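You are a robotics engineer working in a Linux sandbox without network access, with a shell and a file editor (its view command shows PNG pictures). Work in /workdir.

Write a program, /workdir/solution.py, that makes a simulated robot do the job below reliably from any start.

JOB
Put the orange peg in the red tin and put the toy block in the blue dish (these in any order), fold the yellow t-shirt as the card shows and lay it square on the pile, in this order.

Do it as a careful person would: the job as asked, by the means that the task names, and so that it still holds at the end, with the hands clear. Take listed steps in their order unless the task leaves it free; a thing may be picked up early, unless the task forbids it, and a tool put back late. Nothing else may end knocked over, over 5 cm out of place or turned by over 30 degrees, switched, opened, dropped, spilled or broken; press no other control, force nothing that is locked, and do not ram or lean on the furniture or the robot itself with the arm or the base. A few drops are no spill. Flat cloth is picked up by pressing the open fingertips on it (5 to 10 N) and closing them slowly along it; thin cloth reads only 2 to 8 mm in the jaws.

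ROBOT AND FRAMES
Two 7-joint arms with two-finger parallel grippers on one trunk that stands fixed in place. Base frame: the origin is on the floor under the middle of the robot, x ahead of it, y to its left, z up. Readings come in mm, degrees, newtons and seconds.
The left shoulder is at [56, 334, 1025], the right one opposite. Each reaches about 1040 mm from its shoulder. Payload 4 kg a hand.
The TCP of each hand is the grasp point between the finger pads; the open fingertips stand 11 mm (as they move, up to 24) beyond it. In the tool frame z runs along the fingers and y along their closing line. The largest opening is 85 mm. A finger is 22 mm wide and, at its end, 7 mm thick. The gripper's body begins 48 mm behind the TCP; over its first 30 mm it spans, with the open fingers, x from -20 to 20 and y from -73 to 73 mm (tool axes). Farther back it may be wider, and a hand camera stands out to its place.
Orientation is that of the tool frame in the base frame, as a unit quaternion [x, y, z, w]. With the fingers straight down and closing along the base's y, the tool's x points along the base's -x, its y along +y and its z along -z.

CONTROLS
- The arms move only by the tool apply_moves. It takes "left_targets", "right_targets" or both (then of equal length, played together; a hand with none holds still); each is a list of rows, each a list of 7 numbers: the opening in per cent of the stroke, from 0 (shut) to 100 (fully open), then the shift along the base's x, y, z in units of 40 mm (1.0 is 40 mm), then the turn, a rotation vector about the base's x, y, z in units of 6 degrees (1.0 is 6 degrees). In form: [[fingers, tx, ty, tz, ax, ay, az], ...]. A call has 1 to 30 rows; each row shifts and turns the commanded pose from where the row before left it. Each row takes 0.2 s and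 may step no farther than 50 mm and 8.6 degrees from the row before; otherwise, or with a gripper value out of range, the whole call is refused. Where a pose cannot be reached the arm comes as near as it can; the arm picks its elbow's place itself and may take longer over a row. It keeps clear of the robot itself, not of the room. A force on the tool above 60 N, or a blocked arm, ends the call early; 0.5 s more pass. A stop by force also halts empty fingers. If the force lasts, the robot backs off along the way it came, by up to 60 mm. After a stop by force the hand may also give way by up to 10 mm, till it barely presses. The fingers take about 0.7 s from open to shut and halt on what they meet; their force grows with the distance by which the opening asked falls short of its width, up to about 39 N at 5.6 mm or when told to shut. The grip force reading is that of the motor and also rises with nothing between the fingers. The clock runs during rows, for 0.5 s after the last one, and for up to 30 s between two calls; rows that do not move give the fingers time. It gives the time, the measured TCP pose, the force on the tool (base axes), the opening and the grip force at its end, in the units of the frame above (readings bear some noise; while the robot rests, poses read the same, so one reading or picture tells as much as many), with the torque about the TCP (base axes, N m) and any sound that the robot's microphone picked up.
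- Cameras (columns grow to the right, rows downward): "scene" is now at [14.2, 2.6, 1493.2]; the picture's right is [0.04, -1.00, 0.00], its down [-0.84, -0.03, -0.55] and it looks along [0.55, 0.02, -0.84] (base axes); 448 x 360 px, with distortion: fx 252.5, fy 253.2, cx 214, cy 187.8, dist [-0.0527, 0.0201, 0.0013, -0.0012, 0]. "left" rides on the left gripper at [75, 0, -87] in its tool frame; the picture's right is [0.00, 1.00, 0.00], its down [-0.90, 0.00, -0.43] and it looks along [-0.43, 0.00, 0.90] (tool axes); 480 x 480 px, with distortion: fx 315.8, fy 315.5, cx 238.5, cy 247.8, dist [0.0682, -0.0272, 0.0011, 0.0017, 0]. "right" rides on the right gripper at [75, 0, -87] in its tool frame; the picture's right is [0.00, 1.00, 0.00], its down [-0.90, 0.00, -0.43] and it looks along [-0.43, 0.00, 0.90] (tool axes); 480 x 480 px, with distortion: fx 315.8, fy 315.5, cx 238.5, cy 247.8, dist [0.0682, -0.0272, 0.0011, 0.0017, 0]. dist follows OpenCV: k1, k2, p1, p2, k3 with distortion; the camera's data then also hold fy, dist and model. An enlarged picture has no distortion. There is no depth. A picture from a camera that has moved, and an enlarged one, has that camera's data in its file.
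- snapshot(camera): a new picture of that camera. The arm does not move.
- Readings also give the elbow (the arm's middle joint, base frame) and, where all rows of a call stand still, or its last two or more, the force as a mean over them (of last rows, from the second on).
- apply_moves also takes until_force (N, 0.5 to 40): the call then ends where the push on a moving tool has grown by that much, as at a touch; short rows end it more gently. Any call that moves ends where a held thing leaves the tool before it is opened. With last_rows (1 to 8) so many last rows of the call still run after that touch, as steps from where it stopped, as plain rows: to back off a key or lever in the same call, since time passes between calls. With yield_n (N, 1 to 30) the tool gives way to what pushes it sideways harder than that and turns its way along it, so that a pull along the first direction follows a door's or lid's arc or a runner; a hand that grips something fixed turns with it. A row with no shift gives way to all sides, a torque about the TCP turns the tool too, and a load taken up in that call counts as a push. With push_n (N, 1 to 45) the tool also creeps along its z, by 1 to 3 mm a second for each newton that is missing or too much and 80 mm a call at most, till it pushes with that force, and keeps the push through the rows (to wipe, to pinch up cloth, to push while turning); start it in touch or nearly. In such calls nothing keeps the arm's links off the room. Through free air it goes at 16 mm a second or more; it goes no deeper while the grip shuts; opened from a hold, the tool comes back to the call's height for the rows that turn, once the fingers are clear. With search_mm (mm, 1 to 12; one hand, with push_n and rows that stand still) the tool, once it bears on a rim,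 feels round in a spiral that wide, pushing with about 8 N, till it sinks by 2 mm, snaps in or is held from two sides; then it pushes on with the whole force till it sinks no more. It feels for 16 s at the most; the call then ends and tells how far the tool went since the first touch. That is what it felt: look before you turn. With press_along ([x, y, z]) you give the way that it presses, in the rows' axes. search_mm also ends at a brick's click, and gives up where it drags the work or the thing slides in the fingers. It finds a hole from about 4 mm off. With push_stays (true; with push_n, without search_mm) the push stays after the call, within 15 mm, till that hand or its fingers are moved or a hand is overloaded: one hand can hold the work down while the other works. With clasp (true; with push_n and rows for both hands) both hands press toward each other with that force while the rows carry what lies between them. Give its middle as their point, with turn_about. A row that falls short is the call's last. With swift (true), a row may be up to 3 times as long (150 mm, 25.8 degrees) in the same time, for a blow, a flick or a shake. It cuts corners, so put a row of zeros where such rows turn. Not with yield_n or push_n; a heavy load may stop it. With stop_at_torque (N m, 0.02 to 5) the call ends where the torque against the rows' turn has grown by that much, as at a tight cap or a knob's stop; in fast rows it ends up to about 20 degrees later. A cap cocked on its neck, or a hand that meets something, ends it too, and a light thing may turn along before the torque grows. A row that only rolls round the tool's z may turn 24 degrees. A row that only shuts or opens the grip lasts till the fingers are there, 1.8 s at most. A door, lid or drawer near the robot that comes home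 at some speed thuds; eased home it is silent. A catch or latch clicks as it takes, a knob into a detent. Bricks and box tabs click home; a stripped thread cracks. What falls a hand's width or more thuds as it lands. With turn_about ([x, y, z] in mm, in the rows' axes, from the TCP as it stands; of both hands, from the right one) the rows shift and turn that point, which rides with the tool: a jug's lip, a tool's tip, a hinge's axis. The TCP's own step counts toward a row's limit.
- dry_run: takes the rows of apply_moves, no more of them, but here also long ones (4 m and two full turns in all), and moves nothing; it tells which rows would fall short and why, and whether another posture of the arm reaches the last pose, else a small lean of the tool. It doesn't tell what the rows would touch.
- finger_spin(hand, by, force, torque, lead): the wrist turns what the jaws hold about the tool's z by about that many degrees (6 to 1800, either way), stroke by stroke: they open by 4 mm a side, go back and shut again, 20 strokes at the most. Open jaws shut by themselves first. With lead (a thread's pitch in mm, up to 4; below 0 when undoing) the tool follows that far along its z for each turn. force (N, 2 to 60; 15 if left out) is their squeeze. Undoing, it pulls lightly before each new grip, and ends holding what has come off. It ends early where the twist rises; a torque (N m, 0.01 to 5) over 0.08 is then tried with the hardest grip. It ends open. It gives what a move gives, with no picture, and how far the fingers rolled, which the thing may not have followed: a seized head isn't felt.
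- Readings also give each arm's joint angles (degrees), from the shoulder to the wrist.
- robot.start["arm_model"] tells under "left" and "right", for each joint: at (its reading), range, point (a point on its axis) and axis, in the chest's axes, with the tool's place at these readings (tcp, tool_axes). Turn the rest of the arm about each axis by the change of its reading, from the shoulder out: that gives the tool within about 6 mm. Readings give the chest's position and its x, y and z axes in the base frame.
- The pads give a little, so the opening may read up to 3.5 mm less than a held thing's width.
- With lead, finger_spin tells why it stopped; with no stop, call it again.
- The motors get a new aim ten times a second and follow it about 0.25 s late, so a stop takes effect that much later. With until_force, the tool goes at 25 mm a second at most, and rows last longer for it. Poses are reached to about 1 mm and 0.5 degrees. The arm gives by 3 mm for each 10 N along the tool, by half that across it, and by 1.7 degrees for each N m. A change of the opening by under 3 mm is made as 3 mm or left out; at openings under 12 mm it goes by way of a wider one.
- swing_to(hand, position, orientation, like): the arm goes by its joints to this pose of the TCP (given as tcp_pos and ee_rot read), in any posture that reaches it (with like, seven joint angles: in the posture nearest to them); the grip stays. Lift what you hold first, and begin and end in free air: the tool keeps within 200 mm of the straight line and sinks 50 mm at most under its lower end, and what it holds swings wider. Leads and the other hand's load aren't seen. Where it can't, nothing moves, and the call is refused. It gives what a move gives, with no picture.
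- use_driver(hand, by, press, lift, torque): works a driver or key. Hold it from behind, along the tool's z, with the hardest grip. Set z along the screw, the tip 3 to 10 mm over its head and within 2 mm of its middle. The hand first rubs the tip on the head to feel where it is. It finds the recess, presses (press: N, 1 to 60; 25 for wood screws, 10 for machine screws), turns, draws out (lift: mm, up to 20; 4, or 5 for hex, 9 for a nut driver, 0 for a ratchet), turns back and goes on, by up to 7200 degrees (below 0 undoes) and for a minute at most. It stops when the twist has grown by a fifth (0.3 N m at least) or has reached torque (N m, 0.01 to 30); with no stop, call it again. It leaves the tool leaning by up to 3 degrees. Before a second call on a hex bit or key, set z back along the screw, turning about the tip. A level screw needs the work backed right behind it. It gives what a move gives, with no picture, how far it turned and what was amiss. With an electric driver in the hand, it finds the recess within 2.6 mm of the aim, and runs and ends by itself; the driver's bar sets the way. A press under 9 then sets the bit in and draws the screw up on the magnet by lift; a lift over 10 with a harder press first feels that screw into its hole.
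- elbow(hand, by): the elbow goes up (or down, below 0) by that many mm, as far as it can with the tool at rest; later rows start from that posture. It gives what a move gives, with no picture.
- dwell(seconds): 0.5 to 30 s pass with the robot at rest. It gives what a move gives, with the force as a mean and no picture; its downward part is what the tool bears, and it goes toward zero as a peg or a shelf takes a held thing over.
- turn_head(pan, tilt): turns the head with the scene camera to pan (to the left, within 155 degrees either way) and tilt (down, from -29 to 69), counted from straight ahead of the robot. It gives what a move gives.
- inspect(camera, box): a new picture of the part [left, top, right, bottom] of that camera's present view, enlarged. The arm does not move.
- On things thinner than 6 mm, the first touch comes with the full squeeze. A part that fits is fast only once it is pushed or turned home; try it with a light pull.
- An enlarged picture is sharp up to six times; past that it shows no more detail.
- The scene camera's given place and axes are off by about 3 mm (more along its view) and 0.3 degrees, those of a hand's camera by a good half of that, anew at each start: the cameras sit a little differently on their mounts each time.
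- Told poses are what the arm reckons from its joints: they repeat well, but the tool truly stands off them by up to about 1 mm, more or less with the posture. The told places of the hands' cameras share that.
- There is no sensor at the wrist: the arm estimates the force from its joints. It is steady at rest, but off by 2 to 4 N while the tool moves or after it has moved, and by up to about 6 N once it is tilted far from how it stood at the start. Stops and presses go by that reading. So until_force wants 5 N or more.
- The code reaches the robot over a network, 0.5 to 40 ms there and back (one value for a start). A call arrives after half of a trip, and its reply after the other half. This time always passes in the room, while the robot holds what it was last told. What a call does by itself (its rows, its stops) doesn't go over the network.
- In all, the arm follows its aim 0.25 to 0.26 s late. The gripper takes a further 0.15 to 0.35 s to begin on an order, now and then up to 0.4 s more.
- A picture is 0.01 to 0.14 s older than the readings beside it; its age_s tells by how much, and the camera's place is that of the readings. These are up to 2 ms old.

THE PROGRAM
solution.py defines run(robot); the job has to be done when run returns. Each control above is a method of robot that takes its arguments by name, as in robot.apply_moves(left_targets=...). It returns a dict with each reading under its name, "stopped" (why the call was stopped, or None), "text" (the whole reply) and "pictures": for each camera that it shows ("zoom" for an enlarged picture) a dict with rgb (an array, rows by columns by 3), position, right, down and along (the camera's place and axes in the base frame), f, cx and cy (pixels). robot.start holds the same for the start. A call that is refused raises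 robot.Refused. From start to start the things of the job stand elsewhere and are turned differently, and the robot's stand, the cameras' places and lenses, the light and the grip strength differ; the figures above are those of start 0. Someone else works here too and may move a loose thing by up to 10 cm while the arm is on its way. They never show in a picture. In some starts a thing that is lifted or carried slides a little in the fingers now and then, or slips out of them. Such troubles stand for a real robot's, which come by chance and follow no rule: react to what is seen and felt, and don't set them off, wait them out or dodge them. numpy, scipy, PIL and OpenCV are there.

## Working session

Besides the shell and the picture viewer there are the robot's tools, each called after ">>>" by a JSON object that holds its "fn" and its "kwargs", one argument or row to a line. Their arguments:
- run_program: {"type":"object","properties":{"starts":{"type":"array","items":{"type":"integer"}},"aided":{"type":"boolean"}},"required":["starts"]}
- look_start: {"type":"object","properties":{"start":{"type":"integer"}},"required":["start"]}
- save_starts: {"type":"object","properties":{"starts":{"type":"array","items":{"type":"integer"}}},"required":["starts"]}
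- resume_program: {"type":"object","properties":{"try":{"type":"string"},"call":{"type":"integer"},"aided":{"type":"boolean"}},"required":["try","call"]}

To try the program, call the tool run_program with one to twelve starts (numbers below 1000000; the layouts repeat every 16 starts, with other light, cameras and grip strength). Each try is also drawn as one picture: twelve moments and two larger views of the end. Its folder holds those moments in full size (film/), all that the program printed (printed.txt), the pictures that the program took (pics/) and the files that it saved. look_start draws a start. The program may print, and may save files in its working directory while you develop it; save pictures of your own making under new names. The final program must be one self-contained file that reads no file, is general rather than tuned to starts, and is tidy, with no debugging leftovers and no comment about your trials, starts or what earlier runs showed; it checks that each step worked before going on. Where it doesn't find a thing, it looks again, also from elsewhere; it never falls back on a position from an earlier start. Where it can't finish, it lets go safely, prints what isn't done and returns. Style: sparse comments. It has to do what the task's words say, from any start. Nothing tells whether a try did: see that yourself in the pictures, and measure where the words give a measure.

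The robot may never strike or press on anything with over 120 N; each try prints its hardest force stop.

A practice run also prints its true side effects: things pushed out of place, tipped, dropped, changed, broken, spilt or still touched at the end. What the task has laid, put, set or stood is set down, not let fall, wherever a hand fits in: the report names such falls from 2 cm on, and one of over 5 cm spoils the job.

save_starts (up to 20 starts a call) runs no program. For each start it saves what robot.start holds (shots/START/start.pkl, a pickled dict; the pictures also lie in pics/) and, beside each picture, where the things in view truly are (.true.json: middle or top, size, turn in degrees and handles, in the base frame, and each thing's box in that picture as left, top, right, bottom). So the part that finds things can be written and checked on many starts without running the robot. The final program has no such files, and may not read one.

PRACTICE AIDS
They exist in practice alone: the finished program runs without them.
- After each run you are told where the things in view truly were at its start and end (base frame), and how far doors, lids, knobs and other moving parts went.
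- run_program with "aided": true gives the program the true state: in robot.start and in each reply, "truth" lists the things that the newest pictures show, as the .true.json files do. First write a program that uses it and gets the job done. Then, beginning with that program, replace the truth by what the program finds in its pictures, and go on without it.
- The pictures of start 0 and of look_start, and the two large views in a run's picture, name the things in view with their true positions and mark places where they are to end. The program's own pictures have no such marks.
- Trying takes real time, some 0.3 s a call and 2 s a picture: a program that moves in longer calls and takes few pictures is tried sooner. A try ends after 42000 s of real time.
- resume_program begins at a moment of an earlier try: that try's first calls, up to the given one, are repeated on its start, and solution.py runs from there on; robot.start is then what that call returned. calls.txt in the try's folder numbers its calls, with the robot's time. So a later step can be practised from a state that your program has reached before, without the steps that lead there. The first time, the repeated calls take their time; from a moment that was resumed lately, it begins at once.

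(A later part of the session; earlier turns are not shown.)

```bash
cd /workdir && cat parts/d.py && cat dev/relA.py && cat dev/rel.sh
```

```text
# Handling cloth

@dataclass
class Pinch:
    """A hold on the cloth's edge: the jaws close along `out`, which points off the cloth."""
    edge: np.ndarray
    out: np.ndarray
    facing: np.ndarray
    lean: float
    depth: float
    tilt: float = 0.0
    thickness: float = 3.0

    def rot(self):
        return attitude(self.facing, self.lean, self.tilt, -self.out)

    def spot(self):
        """The place that the fingers hold."""
        return level(self.edge - self.depth * self.out, TABLE + 1)

    def nib(self):
        """From the middle of the fingertips to their lowest part."""
        return self.rot().apply([-11 * min(1, self.lean / 20), 0, 0])

    def pose(self, spot):
        return spot - self.nib(), self.rot()

    def reaching(self, hand, *spots):
        """The same hold, leaning as far as the arm needs to get to these spots."""
        return replace(self, lean=max(least_lean(hand, spot + 8 * self.facing, self.facing, self.lean, self.tilt,
                                                 -self.out) for spot in spots))

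    def mirrored(self, line, normal, **changes):
        """The same hold once the cloth is folded along a line."""
        def mirror(v):
            return v - 2 * (v @ normal) * normal
        return replace(self, edge=line + mirror(self.edge - line), out=mirror(self.out), facing=mirror(self.facing),
                       **changes)


def sideways(out, toward):
    return across(out) * np.sign(across(out) @ toward)


def press(rig, hands, newtons):
    """The push to ask for, allowing for what the force reads in free air."""
    return {"push_n": newtons + float(np.clip(np.mean([rig.force(hand)[2] for hand in hands]), -1, 3)),
            "press_along": [0, 0, -1]}


def pinch(rig, pinches, aim, newtons):
    """Press the open fingers on the cloth and shut them; False if its edge is not where it was."""
    gaps = {hand: p.depth + 9 for hand, p in pinches.items()}

    def above(hand, height):
        p = pinches[hand]
        return p.pose(p.spot() + p.out * gaps[hand] / 2 + Z * (p.thickness + height))

    rig.jaws(gaps)
    rig.travel({hand: above(hand, 40) for hand in pinches}, TABLE + 50)
    if aim:
        plans = [(p, Plan(rig.snapshot(hand), p.edge, 90, TABLE + p.thickness)) for hand, p in pinches.items()]
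        offsets = [edge_offset(plan, plan.shirt(), p.edge + 8 * p.facing, p.out) for p, plan in plans]
        note(rig, f"offset {offsets}")
        if None in offsets or max(np.abs(offsets)) > 22:
            return False
        error = np.linalg.pinv([p.out for p in pinches.values()]) @ offsets
        for p in pinches.values():
            p.edge = p.edge + error
    rig.go({hand: [above(hand, 18), above(hand, 2)] for hand in pinches}, 16)
    push = press(rig, pinches, newtons)
    rig.jaws(gaps, 4, **push)
    note(rig, "down")
    # The inner finger stays where it is, so that the shirt isn't dragged.
    rig.send({hand: [(gaps[hand] * k / 5, -p.out * gaps[hand] / 10, STILL) for k in range(4, -1, -1)]
              + [(0, STILL, STILL)] * 2 for hand, p in pinches.items()}, **push)
    note(rig, "shut")
    rig.shift({hand: Z * 10 for hand in pinches})
    return True


def take(rig, pinches, aim=True, newtons=7):
    """Pinch the cloth's edge with each hand, and again with one that comes up empty."""
    rig.travel({hand: p.pose(p.spot() + Z * 90 - 40 * level(p.rot().apply(Z))) for hand, p in pinches.items()},
               TABLE + 100)
    empty = pinches
    for _ in range(4):
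        if not pinch(rig, empty, aim, newtons):
            break
        empty = {hand: p for hand, p in pinches.items() if not rig.holds(hand)}
        if not empty:
            return True
        note(rig, "MISS")
        for p in empty.values():
            p.depth += 4
    note(rig, "NOT TAKEN")
    let_go(rig, {hand: p.out for hand, p in pinches.items()}, 20)
    return False


def carry(rig, poses, step=25.0):
    """Follow a list of hand -> pose, past any that is out of reach; False if the cloth got away."""
    hands = list(poses[0])

    def miss(pose):
        return max(np.linalg.norm(rig.tip(hand) - pose[hand][0]) for hand in hands)

    rest = poses
    while rest and not rig.move({hand: [pose[hand] for pose in rest] for hand in hands}, step):
        if rig.now["stopped"] or not rig.holds(*hands):
            break
        rest = rest[np.argmin([miss(pose) for pose in rest]) + 1:]
    if rig.holds(*hands) and miss(poses[-1]) > 25:
        raise Trouble("an arm could not carry the cloth")
    return rig.holds(*hands)


def let_go(rig, ways, sweep):
    """Open a little and brush the cloth's edge flat, each hand along its way."""
    rig.jaws({hand: min(rig.width(hand) + 11, 85) for hand in ways})
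    rig.move({hand: [(rig.tip(hand) + way * sweep, None),
                     (within_reach(hand, rig.tip(hand) + way * (sweep + 8) + Z * 50, rig.rot(hand)), None)]
              for hand, way in ways.items()}, 18)
    rig.shake(*ways)


def arch(rig, pinches, ends, height, bow=0.9):
    """Poses that carry the pinched edges over a fold, to where `ends` have them."""
    poses = [{} for _ in range(9)]
    for hand, p in pinches.items():
        q, rot = ends[hand], rig.rot(hand)
        start = level(rig.tip(hand) + p.nib(), TABLE)
        way, spin = q.spot() - start, (q.rot() * rot.inv()).as_rotvec()
        for pose, k in zip(poses, np.linspace(0.2, 1, 9)):
            rise = bow * np.linalg.norm(way) / 2 * np.sin(np.pi * k) + k * height
            tip = start + way * (1 - np.cos(np.pi * k)) / 2 + Z * rise - p.nib() - k * (q.nib() - p.nib())
            now = Rotation.from_rotvec(spin * k) * rot
            pose[hand] = within_reach(hand, tip, now), now
    return poses


# The t-shirt

def scene_plan(rig, middle):
    rig.park()
    return Plan(rig.survey(middle, 270), middle, 330)


def plan_from_above(rig, middle, z, height=310):
    rig.park("left")
    return Plan(look_down(rig, "right", middle, 100, height, Y), middle, 280, z)


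def outline_from_above(rig, middle, z):
    """The box round the shirt, and its points."""
    for height in (310, 400):
        plan = plan_from_above(rig, middle, z, height)
        cloth = plan.points(plan.shirt())
        if len(cloth) > 10000:
            return box_round(cloth).along(X), cloth
    raise Trouble("the t-shirt was lost from sight")


def spread_shirt(rig, middle):
    """The pose of the shirt, which has to lie open."""
    for _ in range(2):
        shirt = fit_shirt(scene_plan(rig, middle))
        note(rig, f"shirt {shirt}")
        if shirt and shirt.match > 0.82:
            return shirt
        middle = outline_from_above(rig, middle, CLOTH)[0].middle
    raise Trouble("the t-shirt does not lie open")


def turn_face_down(rig, shirt, lane, edge):
    """Hang the shirt by its sleeves and lay it back toward the robot, the collar just over the table's edge."""
    pinches = {}
    for hand, side in SIDE.items():
        inward = unit(shirt.at(SHOULDER, side) - shirt.at(CUFF_TOP, side))
        p = Pinch(shirt.at(SHOULDER, side) - 35 * inward, sideways(inward, shirt.axis), inward, 20, depth=34, tilt=3)
        pinches[hand] = p.reaching(hand, p.spot() + 20 * p.out + Z * 40)
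    if not take(rig, pinches):
        return
    spots = [rig.tip(hand) + p.nib() for hand, p in pinches.items()]
    half = np.linalg.norm(spots[0] - spots[1]) / 2
    drop = np.mean([(spot - p.edge) @ shirt.axis for spot, p in zip(spots, pinches.values())]) + SHOULDER[0] - 16
    near = edge - 30 + COLLAR[0] - drop
    far = near + drop + 55

    def both(x, height, lean=26, tilt=0, wider=5):
        while True:
            rots = {hand: attitude(-side * Y, lean, tilt) for hand, side in SIDE.items()}
            poses = {hand: ([x, lane + SIDE[hand] * (half + wider), TABLE + height] + rot.apply([10, 0, 0]), rot)
                     for hand, rot in rots.items()}
            if tilt > 60 or max(stretch(hand, *poses[hand]) for hand in SIDE) < REACH:
                return poses
            tilt += 1

    if carry(rig, [{hand: (rig.tip(hand) - 15 * X + 55 * Z, None) for hand in SIDE}, both(min(far - 105, 680), 235),
                   both(far - 40, drop + 30), both(far, drop + 30)], 35):
        rig.now = rig.robot.dwell(seconds=1.5)
        # The hem is dragged along a little, which spreads its corners.
        carry(rig, [both(far - 10, drop), both(far - 70, drop - 25), both(far - 130, drop - 60),
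                    both(far - 205, drop - 130, 20), both(near + 65, 66, 14, wider=9),
                    both(near + 15, 18, 8, 4.5, 9), both(near, 8, 8, 18, 9)], 49)
    note(rig, "low")
    if not rig.holds(*SIDE):
        set_everything_down(rig)
        return
    let_go(rig, {hand: heading(180 - side * 40) for hand, side in SIDE.items()}, 40)
    rig.shift({hand: 60 * X + 60 * Z for hand in SIDE})


def beside(plan, shirt, side):
    """The cloth's points in the shirt's own measures: from the hem, and out to one side."""
    return (plan.points(plan.shirt()) - shirt.hem) @ np.stack([shirt.axis, shirt.out(side)], 1)


def cuff_pinch(shirt, side, sleeve):
    """A pinch near the tip of a sleeve that lies beside the shirt."""
    tip, low = (sleeve[np.argmax(sleeve @ way)] for way in ((0.28, 0.96), (-0.5, 0.87)))
    way = unit(CUFF_LOW - CUFF_TOP + 2 * (low - tip))
    edge = tip + way * (21 if sleeve[:, 1].max() > CUFF_TOP[1] - 25 else 12)
    axes = np.stack([shirt.axis, shirt.out(side)])
    return Pinch(shirt.hem + edge @ axes, sideways(way @ axes, axes[1]), way @ axes, 0, depth=21)


def fold_side(rig, shirt, side, half):
    """Fold one side in, first near the hem and then by the cuff."""
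    hand, out, middle = "left" if side > 0 else "right", shirt.out(side), shirt.at((200, 0))
    line, error, flat = shirt.hem + half * out, np.zeros(3), None
    for _ in range(6):
        own = beside(scene_plan(rig, middle), shirt, side)
        sleeve, seam = own[own[:, 0] > 170], own[np.abs(own[:, 0] - 45) < 8, 1]
        if not (len(sleeve) and len(seam)):
            raise Trouble("the t-shirt no longer lies open")
        flat = flat or cuff_pinch(shirt, side, sleeve)
        note(rig, f"side {seam.max():.0f} {sleeve[:, 1].max():.0f}")
        if seam.max() > half + 30:
            seen = shirt.hem + 45 * shirt.axis + seam.max() * out
            p = Pinch(seen, out, sideways(out, X), 0, depth=27)
            q = p.mirrored(line, out, tilt=10)
            p.lean = max(p.reaching(hand, p.spot() + Z * 40).lean,
                         q.reaching(hand, q.spot() + 15 * q.out + Z * 20).lean)
            if take(rig, {hand: p}):
                error = p.edge - seen
                q = p.mirrored(line + error - 5 * out, out, tilt=10)
                carry(rig, arch(rig, {hand: p}, {hand: q}, 10))
                let_go(rig, {hand: q.out}, 20)
        elif sleeve[:, 1].max() > half + 40:
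            p = cuff_pinch(shirt, side, sleeve)
            p.edge = p.edge + error
            if take(rig, {hand: p}):
                q = flat.mirrored(line + 2 * out, out, depth=p.depth)
                q.edge = q.edge + error
                carry(rig, arch(rig, {hand: p}, {hand: q}, 10 if side > 0 else 15))
                let_go(rig, {hand: q.out}, 18)
        else:
            return
    raise Trouble("a side of the t-shirt could not be folded in")


def end_pinches(box, cloth, end, band, apart, slant, **style):
    """Two pinches on one end (1 far, -1 near) of the folded shirt."""
    pinches = {}
    for hand, side in SIDE.items():
        way, aside = box.axis * end, across(box.axis) * side
        own = (cloth - box.middle) @ np.stack([way, aside], 1)
        ends = np.concatenate([half[half[:, 0] > half[:, 0].max() - band, 1]
                               for half in (own[own[:, 1] > 0], own[own[:, 1] < 0])])
        v = (ends.min() + ends.max()) / 2 + min(apart, box.width - 45) / 2
        u = own[np.abs(own[:, 1] - v + 6) < 12, 0].max(initial=0)
        out = way * np.cos(np.radians(slant)) + aside * np.sin(np.radians(slant))
        p = Pinch(box.middle + u * way + v * aside, out, sideways(out, -aside), **style)
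        p.edge = p.edge + p.depth * (out @ aside) * aside
        pinches[hand] = p
    return pinches


def collar_end(rig, near, axis):
    """How far along axis the cloth begins, as the hands see it just above the collar."""
    ends = []
    for hand in SIDE:
        plan = Plan(rig.snapshot(hand), near, 90)
        along = plan.points(morph(plan.mask("shirt"), cv2.MORPH_OPEN, 2)) @ axis
        if len(along) > 1000:
            ends.append(np.sort(along)[15])
    return np.mean(ends) if ends else near @ axis


def fold_hem(rig, box, cloth, edge):
    """Draw the collar on to the table and bring the hem up to it."""
    for slant in range(8, 40, 2):
        pinches = end_pinches(box, cloth, 1, 50, 130, slant, lean=38, depth=26, tilt=3, thickness=6)
        if all(stretch(hand, *p.pose(p.spot() + p.out * 18 + Z * 45)) < REACH for hand, p in pinches.items()):
            break
    if not take(rig, pinches, aim=False):
        return
    hem = np.mean([p.edge for p in pinches.values()], 0)
    collar = hem - box.axis * (COLLAR[0] - 7)
    draw = box.axis * max(0, edge + 42 - collar[0])
    ends = {}
    for hand, p in pinches.items():
        ends[hand] = q = p.mirrored((hem + collar + HEM_SHORT * box.axis) / 2, box.axis, tilt=10)
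        q.edge = q.edge + draw + across(box.axis) * SIDE[hand]
    drawn = {hand: (rig.tip(hand) + draw + Z * 10, turn(-Y, draw[0] / 4) * rig.rot(hand)) for hand in SIDE}
    if carry(rig, [drawn], 15) and carry(rig, arch(rig, pinches, ends, 34, 0.98)):
        rest = np.clip((collar + draw) @ box.axis - collar_end(rig, collar + draw, box.axis), -20, 20)
        rig.shift({hand: -rest * box.axis - Z * 14 for hand in SIDE}, 10)
        note(rig, f"over {rest:.0f}")
    let_go(rig, {hand: q.out for hand, q in ends.items()}, 22)


def layer_dropped(rig, axis):
    """True if cloth droops on the near side of the raised hands."""
    middle = (rig.tip("left") + rig.tip("right")) / 2
    plan = Plan(rig.survey(middle - 50 * axis, 130), middle, 130, middle[2])
    cloth = plan.points(morph(plan.mask("shirt"), cv2.MORPH_OPEN, 2))
    note(rig, f"behind {np.count_nonzero((middle - cloth) @ axis > 35)}")
    return np.count_nonzero((middle - cloth) @ axis > 35) > 700


def turn_on_to_pile(rig, box, cloth, pile, edge, tilt):
    """Hang the folded shirt by its shoulders and lay it on the pile, away from the robot; False if it stayed."""
    # The longer the folded shirt, the farther back its hem lies, and the pinch has to take that too.
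    depth = np.clip(2 * box.length - COLLAR[0] + 45, 54, TOP_DEPTH)
    pinches = end_pinches(box, cloth, -1, 5, TOP_APART, TOP_SLANT, lean=36, depth=depth, tilt=tilt, thickness=8)
    for p in pinches.values():
        overhang = max(0, edge + 18 - p.edge[0])
        p.edge, p.depth = p.edge - overhang * p.out, max(30, p.depth - overhang)
    if not take(rig, pinches, aim=False, newtons=8):
        return False
    grips = {hand: rig.tip(hand) + p.nib() - box.middle for hand, p in pinches.items()}
    drop = box.length / 2 - np.mean([grip @ box.axis for grip in grips.values()])
    fold, top = box.middle + box.axis * box.length / 2, pile.middle[2]
    goal = pile.middle + pile.axis * (LAY_END - box.length / 2)

    def both(base, axis, forward, z, k):
        """The hands `forward` of the fold's place `base`, k of the way through their turn."""
        poses = {}
        for hand, p in pinches.items():
            facing = heading(bearing(axis) - SIDE[hand] * (90 + TOP_SLANT * (1 - k) - LAY_SLANT * k))
            aside = grips[hand] @ across(box.axis) + SIDE[hand] * TOP_WIDER * k
            spot = level(base + forward * axis + aside * across(axis), z)
            q = replace(p, facing=facing, out=sideways(facing, -axis), tilt=p.tilt * max(0, 1 - 1.5 * k))
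            poses[hand] = q.reaching(hand, spot + Z * 8).pose(spot)
        return poses

    def raised(degrees):
        a = np.radians(degrees)
        return both(fold, box.axis, -drop * np.cos(a), TABLE + 5 + 0.95 * drop * np.sin(a), degrees / 180)

    if not carry(rig, [raised(15), raised(30)]) or layer_dropped(rig, box.axis):
        back = [raised(15), both(fold, box.axis, 8 - drop, TABLE + 14, 0)]
        rig.go({hand: [pose[hand] for pose in back] for hand in SIDE}, 20)
        let_go(rig, {hand: p.out for hand, p in pinches.items()}, 30)
        note(rig, "PUT BACK")
        return False
    high = top + drop + 25
    swing = [raised(50), raised(75), both(fold, box.axis, -30, high, 0.7), both(goal, pile.axis, LAY_TOUCH, high, 0.8)]
    lay = [both(goal, pile.axis, LAY_TOUCH + k * (drop - LAY_TOUCH), top + 14 * k + (drop - 3) * (1 - k ** 1.4),
                0.8 + 0.2 * k) for k in np.linspace(0, 1, 9)]
    carry(rig, swing)
    note(rig, "hang"); rig.survey(pile.middle + Z * 100, 200)
    if not rig.holds(*SIDE):
        raise Trouble("the folded t-shirt slipped from the fingers")
    carry(rig, lay)
    note(rig, "laid")
    let_go(rig, {hand: sideways(rig.rot(hand).apply(Z), pile.axis) for hand in SIDE}, LAY_SWEEP)
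    return True


def check_on_pile(rig, pile):
    rig.park()
    note(rig, "look"); rig.survey(pile.middle, 140)
    plan = plan_from_above(rig, pile.middle, pile.middle[2] + 10)
    shirt = plan.shirt()
    if (plan.mask("red") & shirt).sum() < 800:
        raise Trouble("the t-shirt does not lie front up on the pile")
    own = (plan.points(shirt) - pile.middle) @ np.stack([pile.axis, across(pile.axis)], 1)
    size = np.array([pile.length, pile.width])
    off = np.abs([own.max(0) - size / 2, own.min(0) + size / 2, np.ptp(own, axis=0) - size]).max()
    note(rig, f"end {off:.0f}")
    if off > 25:
        raise Trouble(f"the t-shirt lies on the pile, but its size or an edge is {off:.0f} mm off")
def release(rig, pile, show):
    ways = {hand: unit(sideways(rig.rot(hand).apply(Z), pile.axis)) for hand in SIDE}
    def pose(hand, by):
        tip, facing = rig.tip(hand) + by, rig.rot(hand).apply(Z)
        lean = np.degrees(np.arccos(-facing[2]))
        return tip, attitude(facing, least_lean(hand, tip, facing, lean))
    gaps = {hand: A * rig.width(hand) + B for hand in ways}
    rig.jaws(gaps); show("open")
    rig.move({h: [pose(h, w * S + Z * H)] for h, w in ways.items()}, 18); show("swept")
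    rig.move({h: [pose(h, w * 8 + Z * 50)] for h, w in ways.items()}, 18); show("up")
    rig.shake(*ways)
#!/bin/bash
# usage: rel.sh < body of release(rig, pile, show); builds a solution.py for resuming at the release
cd /workdir; cat parts/{a,b,c,d,e,dev}.py > solution.py
python3 - >> solution.py <<'P'
import glob,re
print("from numpy import array\nPILES = {")
for f in glob.glob('/workdir/runs/0*/log.txt'):
    L=open(f).read(); m=re.findall(r'^pile (Box\(.*\)) t=',L,re.M); t=re.findall(r'^laid t=([0-9.]+)',L,re.M)
    if m and t and f.split('/')[3][:3]>='027': print(f"  {t[-1]}: {m[-1]},")
print("}")
P
cat >> solution.py
cat >> solution.py <<'P'

def run(robot):
    rig = Rig(robot); rig.gap = {h: 0 for h in SIDE}
    rig.scene = rig.snapshot("scene")
    pile = PILES[min(PILES, key=lambda t: abs(t - rig.now["t"]) + np.linalg.norm(level(PILES[t].middle + 45 * X - (rig.tip("left") + rig.tip("right")) / 2)) / 20)]
    note(rig, f"pile {pile}")
    def show(tag):
        note(rig, tag); rig.survey(pile.middle + 20 * X, 130)
    release(rig, pile, show)
    attempt(rig, "check", check_on_pile, pile)
P
```

```bash
cd /workdir && cat parts/b.py parts/c.py
```

```text
# Seeing

# Log ratios (red/green, green/blue) against the white of the table.
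COLOURS = {"table": [(0, 0)], "shirt": [(0.24, 0.81), (0.28, 1.1)], "red": [(0.93, 0.11), (1.3, 0.2)],
           "orange": [(0.58, 0.55), (0.75, 0.85)], "green": [(-0.32, 0.2)], "blue": [(-0.42, -0.32), (-0.8, -0.43)],
           "wood": [(0.1, 0.3)], "letter": [(-0.3, 0.55)]}


def project(picture, points):
    d = points - np.asarray(picture["position"])
    depth = np.maximum(d @ picture["along"], 1)
    x, y = d @ picture["right"] / depth, d @ picture["down"] / depth
    if "dist" in picture:
        k1, k2, p1, p2, k3 = picture["dist"]
        r = x * x + y * y
        s = 1 + np.minimum(r, 2.5) * (k1 + np.minimum(r, 2.5) * (k2 + np.minimum(r, 2.5) * k3))
        x, y = x * s + 2 * p1 * x * y + p2 * (r + 2 * x * x), y * s + p1 * (r + 2 * y * y) + 2 * p2 * x * y
    return np.stack([picture["f"] * x + picture["cx"], picture.get("fy", picture["f"]) * y + picture["cy"]], -1)


def chroma(rgb):
    log = np.log(rgb.astype(np.float32) + 3)
    return log[..., :2] - log[..., 1:]


def white_of(picture):
    """The chroma of the bright, pale parts of a picture."""
    rgb = cv2.blur(picture["rgb"], (5, 5)).reshape(-1, 3)
    tint, light = chroma(rgb), rgb.mean(1)
    pale = (np.linalg.norm(tint - (0.03, 0.07), axis=1) < 0.2) & (light > 60) & (rgb.max(1) < 250)
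    if pale.mean() < 0.02:
        return np.array([0.03, 0.07])
    return np.median(tint[pale & (light >= np.median(light[pale]))], axis=0)


class Plan:
    """A picture as seen from straight above at height z, a millimetre to the cell, sorted by colour."""

    def __init__(self, picture, middle, half, z=CLOTH):
        self.corner, self.z = np.round(middle[:2]) - half, z
        cells = np.moveaxis(np.indices((2 * half + 1,) * 2), 0, -1)
        pixels = project(picture, self.place(cells)).astype(np.float32)
        self.seen = ((pixels >= 1) & (pixels <= np.array(picture["rgb"].shape[1::-1]) - 2)).all(-1)
        self.rgb = cv2.remap(cv2.GaussianBlur(picture["rgb"], (0, 0), 0.8), pixels, None, cv2.INTER_LINEAR)
        self.tint = chroma(self.rgb) - white_of(picture)
        far = [np.min([np.linalg.norm(self.tint - c, axis=-1) for c in shades], 0) for shades in COLOURS.values()]
        self.dark = self.rgb.max(-1) < 45
        self.label = np.where(self.seen & ~self.dark, np.argmin(far, 0), -1)

    def place(self, cells):
        return np.concatenate([cells + self.corner, np.full(cells.shape[:-1] + (1,), self.z)], -1)

    def points(self, mask):
        return self.place(np.argwhere(mask))

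    def sample(self, grid, points):
        return ndimage.map_coordinates(grid.astype(np.float32), np.moveaxis(points[..., :2] - self.corner, -1, 0),
                                       order=1)

    def mask(self, *names):
        return np.isin(self.label, [list(COLOURS).index(name) for name in names])

    def shirt(self):
        """The yellow shirt with its print."""
        found = blobs(self.mask("shirt"), 2)
        if not found:
            return np.zeros_like(self.seen)
        rim = morph(found[0], cv2.MORPH_DILATE, 4) & (self.tint[..., 1] > 0.33) & (self.label >= 0)
        return ndimage.binary_fill_holes(morph(found[0] | rim, cv2.MORPH_CLOSE, 4))


def morph(mask, operation, radius):
    disc = cv2.getStructuringElement(cv2.MORPH_ELLIPSE, (2 * radius + 1,) * 2)
    return cv2.morphologyEx(mask.astype(np.uint8), operation, disc) > 0


def blobs(mask, radius):
    """The parts of a mask that are thicker than a disc, the largest first."""
    labels, count = ndimage.label(morph(mask, cv2.MORPH_OPEN, radius))
    areas = np.bincount(labels.ravel(), minlength=count + 1)[1:]
    return [labels == i + 1 for i in np.argsort(-areas)[:12] if areas[i] > 150]


@dataclass
class Box:
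    middle: np.ndarray
    axis: np.ndarray
    length: float
    width: float

    def corners(self):
        return np.array([self.middle + i * self.length / 2 * self.axis + j * self.width / 2 * across(self.axis)
                         for i, j in ((1, 1), (1, -1), (-1, -1), (-1, 1))])

    def distance(self, points):
        d = np.abs((points - self.middle) @ np.stack([self.axis, across(self.axis)], 1))
        return np.linalg.norm(np.maximum(d - (self.length / 2, self.width / 2), 0), axis=-1)

    def along(self, direction):
        """The same box, with the side nearest to a direction as its axis."""
        quarters = int(round((bearing(direction) - bearing(self.axis)) / 90))
        sizes = (self.width, self.length) if quarters % 2 else (self.length, self.width)
        return Box(self.middle, heading(bearing(self.axis) + 90 * quarters), *sizes)


def box_round(points):
    middle, (a, b), angle = cv2.minAreaRect(points[:, :2].astype(np.float32))
    return Box(level(middle, points[0, 2]), heading(angle if a >= b else angle + 90), max(a, b), min(a, b))


@dataclass
class Kind:
    """What a thing looks like: its colours, its height and the limits of its outline."""
    name: str
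    colours: tuple
    height: float
    lengths: tuple
    widths: tuple


PEG = Kind("orange peg", ("orange",), 17, (55, 115), (12, 55))
BLOCK = Kind("toy block", ("wood", "letter"), 32, (24, 75), (22, 60))
TIN = Kind("red tin", ("red",), 40, (95, 200), (90, 180))
DISH = Kind("blue dish", ("blue",), 20, (75, 150), (65, 130))


def find(kind, picture, middle, half, floor=TABLE):
    """The outline of a thing in a picture, or None."""
    plan = Plan(picture, middle, half, floor + kind.height / 2)
    mask = plan.mask(*kind.colours)
    for other in {"green", "shirt", "red"} - set(kind.colours):
        mask &= ~morph(morph(plan.mask(other), cv2.MORPH_OPEN, 10), cv2.MORPH_DILATE, 3)
    mask = morph(morph(mask, cv2.MORPH_OPEN, 1), cv2.MORPH_CLOSE, 8 if kind is PEG else 3)
    shirt, found = plan.shirt(), []
    for blob in blobs(mask, 8 if kind is BLOCK else 2):
        box = box_round(plan.points(blob))
        filled = ndimage.binary_fill_holes(blob).sum() / (box.length * box.width)
        fits = kind.lengths[0] < box.length < kind.lengths[1] and kind.widths[0] < box.width < kind.widths[1]
        ring = morph(blob, cv2.MORPH_DILATE, 14) & ~morph(blob, cv2.MORPH_DILATE, 5)
        distinct = (kind is not BLOCK or plan.mask("letter", "green")[blob].mean() > 0.02
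                    or plan.mask("table", "blue")[ring].mean() > 0.7 and plan.tint[blob, 0].mean() > 0.15)
        if fits and distinct and filled > 0.5 and shirt[blob].mean() < 0.5 and box.middle[0] > NEAREST:
            found.append(box)
    return min(found, key=lambda box: np.linalg.norm(level(box.middle - middle)), default=None)


def rim_error(vessel, picture, box, facing):
    """How far a vessel's far and side rims are from its outline; the hand hides the near one."""
    plan, box = Plan(picture, box.middle, 130, TABLE + vessel.height), box.along(facing)
    found = blobs(morph(plan.mask(*vessel.colours), cv2.MORPH_CLOSE, 3), 1)
    if not found:
        return np.inf
    own = (plan.points(found[0]) - box.middle) @ np.stack([box.axis, across(box.axis)], 1)
    return np.abs([own[:, 0].max() - box.length / 2, own[:, 1].max() - box.width / 2,
                   own[:, 1].min() + box.width / 2]).max()


def find_pile(picture, middle, half, z):
    """The top of the pile, if it lies at height z."""
    plan = Plan(picture, middle, half, z)
    for blob in blobs(morph(plan.mask("green"), cv2.MORPH_CLOSE, 3), 8):
        box = box_round(plan.points(blob)).along(X)
        if min(box.length, box.width) > 120:
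            return box
    return None


def table_edge(picture, inside):
    """How far ahead the table begins, given a point near its front."""
    plan = Plan(picture, inside, 250, TABLE)
    light = np.log(plan.rgb.astype(np.float32) + 10)
    change = np.abs(ndimage.gaussian_filter1d(light, 1.5, axis=0, order=1)).sum(-1)
    profile = np.percentile(change, 30, axis=1)[150:245]
    peaks = np.flatnonzero((profile == ndimage.maximum_filter1d(profile, 7)) & (profile > 0.3 * profile.max()))
    return plan.corner[0] + 150 + peaks[-1]


# Half of a t-shirt's outline: from the hem along the shirt, and out from its middle.
HEM_CORNER, ARMPIT, CUFF_LOW, CUFF_TOP, SHOULDER, COLLAR, NECK = OUTLINE = np.array(
    [(0, 151), (236, 151), (225, 186), (306, 230), (364, 123), (399, 50), (385, 25)], float)


@dataclass
class Shirt:
    hem: np.ndarray
    axis: np.ndarray
    scale: np.ndarray
    match: float = 0.0
    face_up: bool = False

    def at(self, point, side=1):
        """A point of the outline; side is 1 on the robot's left."""
        u, v = np.asarray(point) * self.scale
        return self.hem + u * self.axis + v * self.out(side)

    def out(self, side):
        return across(self.axis) * np.sign(self.axis[0]) * side

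    def outline(self):
        return np.array([self.at(p) for p in OUTLINE] + [self.at(p, -1) for p in OUTLINE[::-1]])


def fit_shirt(plan):
    """The pose of the spread shirt, or None."""
    mask = plan.shirt()
    if mask.sum() < 40000:
        return None
    centre = plan.points(mask).mean(0)

    def placed(p):
        axis = heading(p[2])
        return Shirt(centre + [p[0], p[1], 0] - 200 * axis, axis, 1 + np.array(p[3:]) / 200)

    def misfit(p):
        drawn = np.zeros(mask.shape, np.uint8)
        cv2.fillPoly(drawn, [np.int32((placed(p).outline()[:, :2] - plan.corner)[:, ::-1] * 16)], 1, shift=4)
        return np.count_nonzero(drawn ^ mask) / np.count_nonzero(mask)

    guess = np.array(min(([0, 0, a, 0, 0] for a in range(0, 360, 10)), key=misfit), float)
    best = optimize.minimize(misfit, guess, method="Nelder-Mead", options={
        "initial_simplex": guess + np.r_[np.zeros((1, 5)), 6 * np.eye(5)], "xatol": 0.2, "fatol": 1e-3})
    return replace(placed(best.x), match=1 - best.fun, face_up=(plan.mask("red") & mask).sum() > 800)


def edge_offset(plan, mask, point, out, reach=30, half=10):
    """How far beyond point, along out, the cloth ends; None if its edge isn't in sight."""
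    steps = np.arange(-reach, reach + 1.0)
    grid = point + steps[:, None, None] * out + np.arange(-half, half + 1.0)[:, None] * across(out)
    cloth = plan.sample(mask, grid) > 0.5
    clear = plan.sample(plan.seen & ~plan.dark, grid) > 0.5
    ends = [np.flatnonzero(line)[-1] for line in cloth.T if line.any()]
    ends = [steps[i] + 0.5 for i in ends if i < len(steps) - 4 and clear[i + 4].mean() > 0.5]
    return float(np.median(ends)) if len(ends) > half else None


# Looking for things

def shoulder_line(hand, point):
    return unit(level(point - [56, 334 * SIDE[hand], 0]))


def look_down(rig, hand, middle, radius, height, facing=None):
    """A picture from the hand's camera, from straight above, with the fingers out of the way."""
    facing = shoulder_line(hand, middle) if facing is None else facing
    rot = attitude(facing, 25)
    tip = level(middle, TABLE + height - 132) - facing * max(radius - 10, 35)
    rig.travel({hand: (within_reach(hand, tip, rot), rot)}, tip[2])
    return rig.snapshot(hand)


def search(rig, finder, name, sides=(1, -1, 0)):
    """finder(picture, middle, half), tried over the table with the scene camera and then with the hands."""
    rig.park()
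    for side in sides:
        middle = np.array([620, 340 * side, TABLE])
        found = finder(rig.survey(middle, 260), middle, 280)
        if found:
            return found
    for side in sides:
        hand = "left" if side >= 0 else "right"
        for x in (520, 690):
            middle = np.array([x, 340 * side, TABLE])
            found = finder(look_down(rig, hand, middle, 70, 360, X), middle, 280)
            if found:
                return found
        rig.park(hand)
    raise Trouble(f"the {name} was not found")


def search_for(rig, kind, side):
    return search(rig, lambda *view: find(kind, *view), kind.name, (side, -side, 0))


def search_pile(rig):
    return search(rig, lambda *view: find_pile(*view, TABLE + 60), "pile", (-1, 1, 0))


def measure_pile(rig):
    """The top of the pile, its height from two views."""
    for height in (330, 380, 420):
        pile = search_pile(rig)
        views = [look_down(rig, "right", pile.middle + Y * y, 100, height, X) for y in (70, -70)]
        (_, left, eye), (_, right, _) = (view["position"] for view in views)
        z = pile.middle[2]
        for _ in range(2):
            boxes = [find_pile(view, pile.middle, 200, z) for view in views]
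            if None in boxes:
                break
            z = eye - (eye - z) * (left - right) / (left - right - (boxes[0].middle - boxes[1].middle)[1])
        if None not in boxes and abs(z - pile.middle[2]) < 40:
            # The outline is that of the top shirt's rounded edge, half way up its thickness.
            return Box(level((boxes[0].middle + boxes[1].middle) / 2, z + 12), unit(boxes[0].axis + boxes[1].axis),
                       boxes[0].length + 7, boxes[0].width + 7)
    raise Trouble("the pile could not be measured")


def close_look(rig, hand, kind, box):
    """A thing's outline from straight above it, following it if it has been moved."""
    small = kind.height * kind.lengths[1] < 2500
    height = 230 if small else 270
    for _ in range(5):
        picture = look_down(rig, hand, box.middle, box.length / 2, height)
        found = find(kind, picture, box.middle, 220)
        if found and np.linalg.norm(level(found.middle - box.middle)) < 25:
            return found
        box, height = found or box, height if found else height + 60
    return None


# The peg and the block

def grip_height(kind, lean, floor):
    """Where the fingertips are while they hold a thing that stands on a floor."""
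    return floor + 1 + kind.height / 4 + 10 * np.sin(np.radians(lean))


def choose_grasp(hand, kind, box, goal, obstacles):
    """The direction and lean of a grasp that has room and reaches both places."""
    options = []
    for quarter in range(0, 360, 90 if kind is BLOCK else 180):
        facing = heading(bearing(box.axis) + quarter)
        if facing @ shoulder_line(hand, box.middle) < -0.3:
            continue
        lean = max(least_lean(hand, level(box.middle, TABLE + 20), facing),
                   least_lean(hand, level(goal, TABLE + 20), shoulder_line(hand, goal)))
        fingers = box.middle + np.outer((-55, -30, 30, 55), across(facing))
        room = min([other.distance(fingers).min() for other in obstacles] + [25])
        options.append((2 * room - lean + facing[0], facing, lean))
    return max(options, key=lambda option: option[0])[1:]


def pick(rig, hand, kind, box, vessel, target, pile):
    """True once the thing is in the fingers and lifted."""
    facing, lean = choose_grasp(hand, kind, box, target.middle, (pile, target))
    floor = TABLE + VESSEL_FLOOR * (target.distance(box.middle) == 0)
    rot, low = attitude(facing, lean), grip_height(kind, lean, floor)
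    grasp = level(box.middle, low) + facing * np.tan(np.radians(lean)) * kind.height / 4
    clear = max(kind.height, vessel.height * (target.distance(box.middle) < 55), 60 * (pile.distance(box.middle) < 55))
    rig.jaws({hand: min(box.width, 36) + 24})
    rig.travel({hand: (grasp + Z * 75, rot)}, TABLE + 90)
    again = find(kind, rig.snapshot(hand), box.middle, 150, floor)
    if not again or np.linalg.norm(level(again.middle - box.middle)) > 10:
        return False
    rig.go({hand: [(grasp + Z * (clear + 2), rot)]})
    if not rig.move({hand: [(grasp, rot)]}, 5, until_force=8) and rig.tip(hand)[2] > low + kind.height / 4:
        rig.shift({hand: Z * 90})
        return False
    rig.jaws({hand: 0})
    rig.shift({hand: Z * 20}, 10)
    note(rig, "picked")
    return rig.width(hand) > 5


def set_down(rig, hand, kind, vessel, box, pile):
    """Carry the held thing low to the vessel and lower it to the floor there; True once it is let go."""
    lean = np.degrees(np.arccos(min(1, -rig.rot(hand).apply(Z)[2])))
    low = grip_height(kind, lean, TABLE + VESSEL_FLOOR)
    for _ in range(5):
        rot = attitude(shoulder_line(hand, box.middle), lean)
        above = level(box.middle, low + vessel.height + 11)
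        blocked = pile.distance(np.linspace(rig.tip(hand), above)).min() < 45
        rig.travel({hand: (above, rot)}, low + 75 if blocked else above[2])
        error = rim_error(vessel, rig.snapshot(hand), box, rot.apply(X))
        note(rig, f"vessel {error:.0f}")
        if error < 18:
            if rig.move({hand: [(level(box.middle, low + 12), rot)]}, 5, until_force=8):
                rig.move({hand: [(level(box.middle, low - 6), rot)]}, 1.5, until_force=6)
            if rig.tip(hand)[2] < low + 14 and rig.width(hand) > 5:
                rig.jaws({hand: rig.width(hand) + 14}, 3)
                rig.shift({hand: Z * 20}, 10)
                rig.shift({hand: Z * 80})
                return True
        if rig.width(hand) < 5:
            return False
        box = close_look(rig, hand, vessel, box) or search_for(rig, vessel, SIDE[hand])
    raise Trouble(f"the {kind.name} did not reach the floor of the {vessel.name}")


def lies_in(rig, hand, kind, vessel, box):
    box = close_look(rig, hand, vessel, box)
    found = box and find(kind, rig.snapshot(hand), box.middle, 120, TABLE + VESSEL_FLOOR)
    return bool(found) and replace(box, length=box.length - 25, width=box.width - 25).distance(found.middle) == 0


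def stow(rig, kind, vessel, side):
    """Put a thing into its vessel."""
    for _ in range(6):
        pile, target, box = search_pile(rig), search_for(rig, vessel, side), search_for(rig, kind, side)
        hand = "left" if (target.middle + box.middle)[1] > 0 else "right"
        try:
            target = close_look(rig, hand, vessel, target)
            box = target and close_look(rig, hand, kind, box)
            if not box:
                continue
            if pick(rig, hand, kind, box, vessel, target, pile):
                placed = set_down(rig, hand, kind, vessel, target, pile)
            else:
                placed = target.distance(box.middle) == 0
            if placed and lies_in(rig, hand, kind, vessel, target):
                return
        except Trouble:
            if rig.holds(hand):
                raise
        note(rig, "AGAIN")
    raise Trouble(f"the {kind.name} is not in the {vessel.name}")
```

```bash
cd /workdir && cat parts/e.py parts/dev.py; sed -n '/^def release/,/^def run/p' solution.py; cat dev/rep.sh dev/fin.py dev/sub.py; ls runs | tail -8
```

```text
def fold_shirt(rig):
    pile = measure_pile(rig)
    tin = search_for(rig, TIN, 1)
    shirt = spread_shirt(rig, np.array([630, 40, TABLE]))
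    edge = table_edge(rig.survey(shirt.hem, 250), shirt.hem)
    lane = max(pile.corners()[:, 1].max() + CUFF_TOP[1] + 28, min(0, tin.corners()[:, 1].min() - CUFF_TOP[1] - 15))
    note(rig, f"edge {edge} lane {lane}")
    middle = np.array([edge + 190, lane, TABLE])
    for _ in range(3):
        if shirt.face_up:
            turn_face_down(rig, shirt, lane, edge)
            shirt = spread_shirt(rig, middle)
    if shirt.face_up:
        raise Trouble("the t-shirt could not be turned face down")

    for side in SIDE.values():
        fold_side(rig, shirt, side, pile.width / 2 - FOLD_SPREAD)

    box, cloth = outline_from_above(rig, shirt.at((200, 0)), TABLE + 6)
    note(rig, f"strip {box}")
    for _ in range(3):
        if box.length > 260:
            fold_hem(rig, box, cloth, edge)
            box, cloth = outline_from_above(rig, middle - 60 * X, TABLE + 8)
            note(rig, f"bundle {box}")
    if box.length > 260:
        raise Trouble("the hem could not be brought up to the collar")

    pile = measure_pile(rig)
    note(rig, f"pile {pile}")
    for tilt in (15, 20, 24):
        if turn_on_to_pile(rig, box, cloth, pile, edge, tilt):
            check_on_pile(rig, pile)
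            return
        box, cloth = outline_from_above(rig, box.middle, TABLE + 8)
    raise Trouble("the folded t-shirt could not be lifted")


# The job

def set_everything_down(rig):
    """Lower whatever the hands hold until it rests, and open them."""
    full = [hand for hand in SIDE if rig.holds(hand)]
    if full:
        rig.shift({hand: X * max(0, NEAREST + 80 - rig.tip(hand)[0]) for hand in full})
        rig.move({hand: [(level(rig.tip(hand), TABLE + 8), None)] for hand in full}, 10, until_force=8)
        rig.jaws({hand: min(rig.width(hand) + 20, 85) for hand in full}, 3)
        rig.shift({hand: Z * 80 for hand in full})
        rig.shake(*full)


def get_ready(rig):
    rig.now = rig.robot.turn_head(pan=0, tilt=50)
    rig.scene = rig.snapshot("scene")
    for hand in SIDE:
        rig.unwind(hand)


def attempt(rig, name, step, *arguments):
    """Do a step; if it fails, say so and let go."""
    try:
        step(rig, *arguments)
    except (Trouble, rig.robot.Refused) as trouble:
        note(rig, f"TROUBLE {name}: {trouble}")
        print(f"Not done: {name} ({trouble}).")
        with suppress(Trouble, rig.robot.Refused):
            set_everything_down(rig)


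def run(robot):
    rig = Rig(robot)
    setup(robot)
    attempt(rig, "bringing the arms to rest", get_ready)
    attempt(rig, "putting the peg in the tin", stow, PEG, TIN, 1)
    attempt(rig, "putting the block in the dish", stow, BLOCK, DISH, -1)
    attempt(rig, "folding the t-shirt on to the pile", fold_shirt)
    attempt(rig, "taking the hands clear", Rig.park)

import time
np.set_printoptions(precision=2, suppress=True)
T0 = time.time()
def setup(robot):
    k = PICK(robot) % len(VARIANTS)
    globals().update(VARIANTS[k]); open("log.txt", "a").write(f"variant {k} \n")
def PICK(robot):
    return int(round(robot.start["pictures"]["left"]["f"] * 10 + robot.start["pictures"]["scene"]["f"] * 10))
def note(rig, tag):
    n = rig.now; i = lambda v: [int(round(x)) for x in v]
    open("log.txt", "a").write(" ".join([f"{tag} t={n['t']} rt={time.time()-T0:.0f}", "STOP " + str(n["stopped"])[:100] if n["stopped"] else ""]
        + [f"| {h[0]} {i(rig.tip(h))} F{i(rig.force(h))} w{rig.width(h)}" for h in SIDE if np.linalg.norm(rig.tip(h)-rest_pose(h)[0])>15]) + "\n")
def peek(rig, *cams):
    for c in cams: rig.snapshot(c)
_send = Rig.send
def _logged(self, rows, **o):
    ok = _send(self, rows, **o)
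    if (not ok and "until_force" not in o) or "heard" in self.now["text"] or "sound" in self.now["text"]:
        note(self, "!! " + " / ".join(l[:160] for l in self.now["text"].splitlines() if any(w in l for w in ("short", "sound", "heard", "slid", "reach"))) + " q" + str([[int(a) for a in self.now[h+"_joint angles"]] for h in rows]))
    return ok
Rig.send = _logged
def release(rig, pile, show):
    ways = {hand: unit(sideways(rig.rot(hand).apply(Z), pile.axis)) for hand in SIDE}
    def pose(hand, by):
        tip, facing = rig.tip(hand) + by, rig.rot(hand).apply(Z)
        lean = np.degrees(np.arccos(-facing[2]))
        return tip, attitude(facing, least_lean(hand, tip, facing, lean))
    gaps = {hand: A * rig.width(hand) + B for hand in ways}
    rig.jaws(gaps); show("open")
    rig.move({h: [pose(h, w * S + Z * H)] for h, w in ways.items()}, 18); show("swept")
    rig.move({h: [pose(h, w * 8 + Z * 50)] for h, w in ways.items()}, 18); show("up")
    rig.shake(*ways)
A,B,S,H=3,10,55,0
first=release
def release(rig, pile, show):
    first(rig, pile, lambda t: None)
    for n in (3,):
        ps = {}
        for hand, side in SIDE.items():
            facing = heading(bearing(pile.axis) - side * 75)
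            spot = pile.middle + 45 * pile.axis + side * 55 * across(pile.axis)
            p = Pinch(spot, sideways(facing, pile.axis), facing, 36, 0).reaching(hand, spot + 25 * pile.axis + Z * 50)
            ps[hand] = p, spot
        rig.jaws({h: 4 for h in SIDE})
        rig.go({h: [p.pose(s + Z * 50), p.pose(s + Z * 22)] for h, (p, s) in ps.items()}, 20); show("above")
        push = press(rig, SIDE, n)
        rig.jaws({h: 4 for h in SIDE}, 6, **push); show("down")
        rig.shift({h: 22 * pile.axis for h in SIDE}, 5, **push); show("drawn")
        rig.shift({h: Z * 40 for h in SIDE}); show("up")

def run(robot):
#!/bin/bash
cd /workdir; dev/lg.sh $1 '^variant|^strip|^bundle|^behind|MISS|NOT|BACK|AGAIN|TROUBLE|!!|^q ' ${2:-300} x | sed -E 's/(strip|bundle) [^;]*, ([0-9]+)\.[0-9]* ?, ([0-9]+)\.[0-9]* ;/\1 \2x\3;/g; s/variant /v/' > /tmp/l.txt
python3 dev/grid.py $1 right -4 12 130 0.15,0.05,0.85,0.7; cp /tmp/a.png /tmp/b.png; python3 dev/fin.py $1 | sed -E 's/^[^ ]*start//; s/out near.far.right.left//; s/ pile.*//' > /tmp/f.txt; paste -d' ' /tmp/l.txt <(cut -d' ' -f2- /tmp/f.txt); python3 -c "
import cv2,numpy as np
cv2.imwrite('/tmp/a.png',np.vstack([cv2.imread('/tmp/a.png'),cv2.imread('/tmp/b.png')]))"
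import sys,re; sys.path[:0]=['/workdir/dev','/workdir']
from load import *
from solution import *
from numpy import array
# usage: fin.py RUN [cols] [size]: final plans with the pile's outline; prints edge offsets (near, far, right, left)
cols=int(sys.argv[2]) if len(sys.argv)>2 else 6; S=int(sys.argv[3]) if len(sys.argv)>3 else 260
ims=[]
for r in [r for k in sys.argv[1].split(',') for r in sorted(glob.glob(f'/workdir/runs/{k}'+('' if 'start' in k else '*')),key=lambda r:int(r.split('start')[-1]))]:
    L=open(r+'/log.txt').read(); m=re.findall(r'^pile (Box\(.*\)) t=',L,re.M)
    if not m or '\nend ' not in L: print(r,'no end'); continue
    pile=eval(m[-1]); p=pic(sorted(glob.glob(r+'/pics/*right.png'))[-1])
    plan=Plan(p,pile.middle,135,pile.middle[2]+10); c=plan.points(plan.shirt())
    own=(c-pile.middle)@np.stack([pile.axis,across(pile.axis)],1)
    ext=np.r_[-own[:,0].min()-pile.length/2,own[:,0].max()-pile.length/2,-own[:,1].min()-pile.width/2,own[:,1].max()-pile.width/2]
    b=box_round(c).along(X)
    print(r.split('/')[-1],'out near/far/right/left',ext.round().astype(int),'size %d x %d'%(b.length,b.width),'turn %.0f'%(bearing(b.axis)-bearing(pile.axis)),'fill %.2f'%(len(c)/b.length/b.width), 'pile %d x %d'%(pile.length,pile.width))
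    im=np.ascontiguousarray(plan.rgb[...,::-1]); im=cv2.convertScaleAbs(im,alpha=min(2,225/max(1,np.percentile(im[...,2],97))))
    cv2.polylines(im,[np.int32((pile.corners()[:,:2]-plan.corner)[:,::-1])],True,(255,0,0),1)
    im=cv2.resize(im[::-1,::-1],(S,S),interpolation=cv2.INTER_CUBIC); cv2.putText(im,r.split('start')[-1],(4,14),0,0.55,(255,0,255),2); ims.append(im)
while len(ims)%cols: ims.append(ims[0]*0)
cv2.imwrite('/tmp/a.png',np.vstack([np.hstack(ims[i:i+cols]) for i in range(0,len(ims),cols)]))
def sub(f,a,b):
    f='/workdir/parts/'+f+'.py'; s=open(f).read(); assert s.count(a)==1,(f,a,s.count(a)); open(f,'w').write(s.replace(a,b))
def between(f,a,b,new):
    f='/workdir/parts/'+f+'.py'; s=open(f).read(); assert s.count(a)==1,(f,a,s.count(a)); i=s.index(a); j=s.index(b,i) if b else len(s); open(f,'w').write(s[:i]+new+s[j:])
027_start27
027_start28
027_start29
028_start28
029_start26
030_start28
031_start26
032_start26
```

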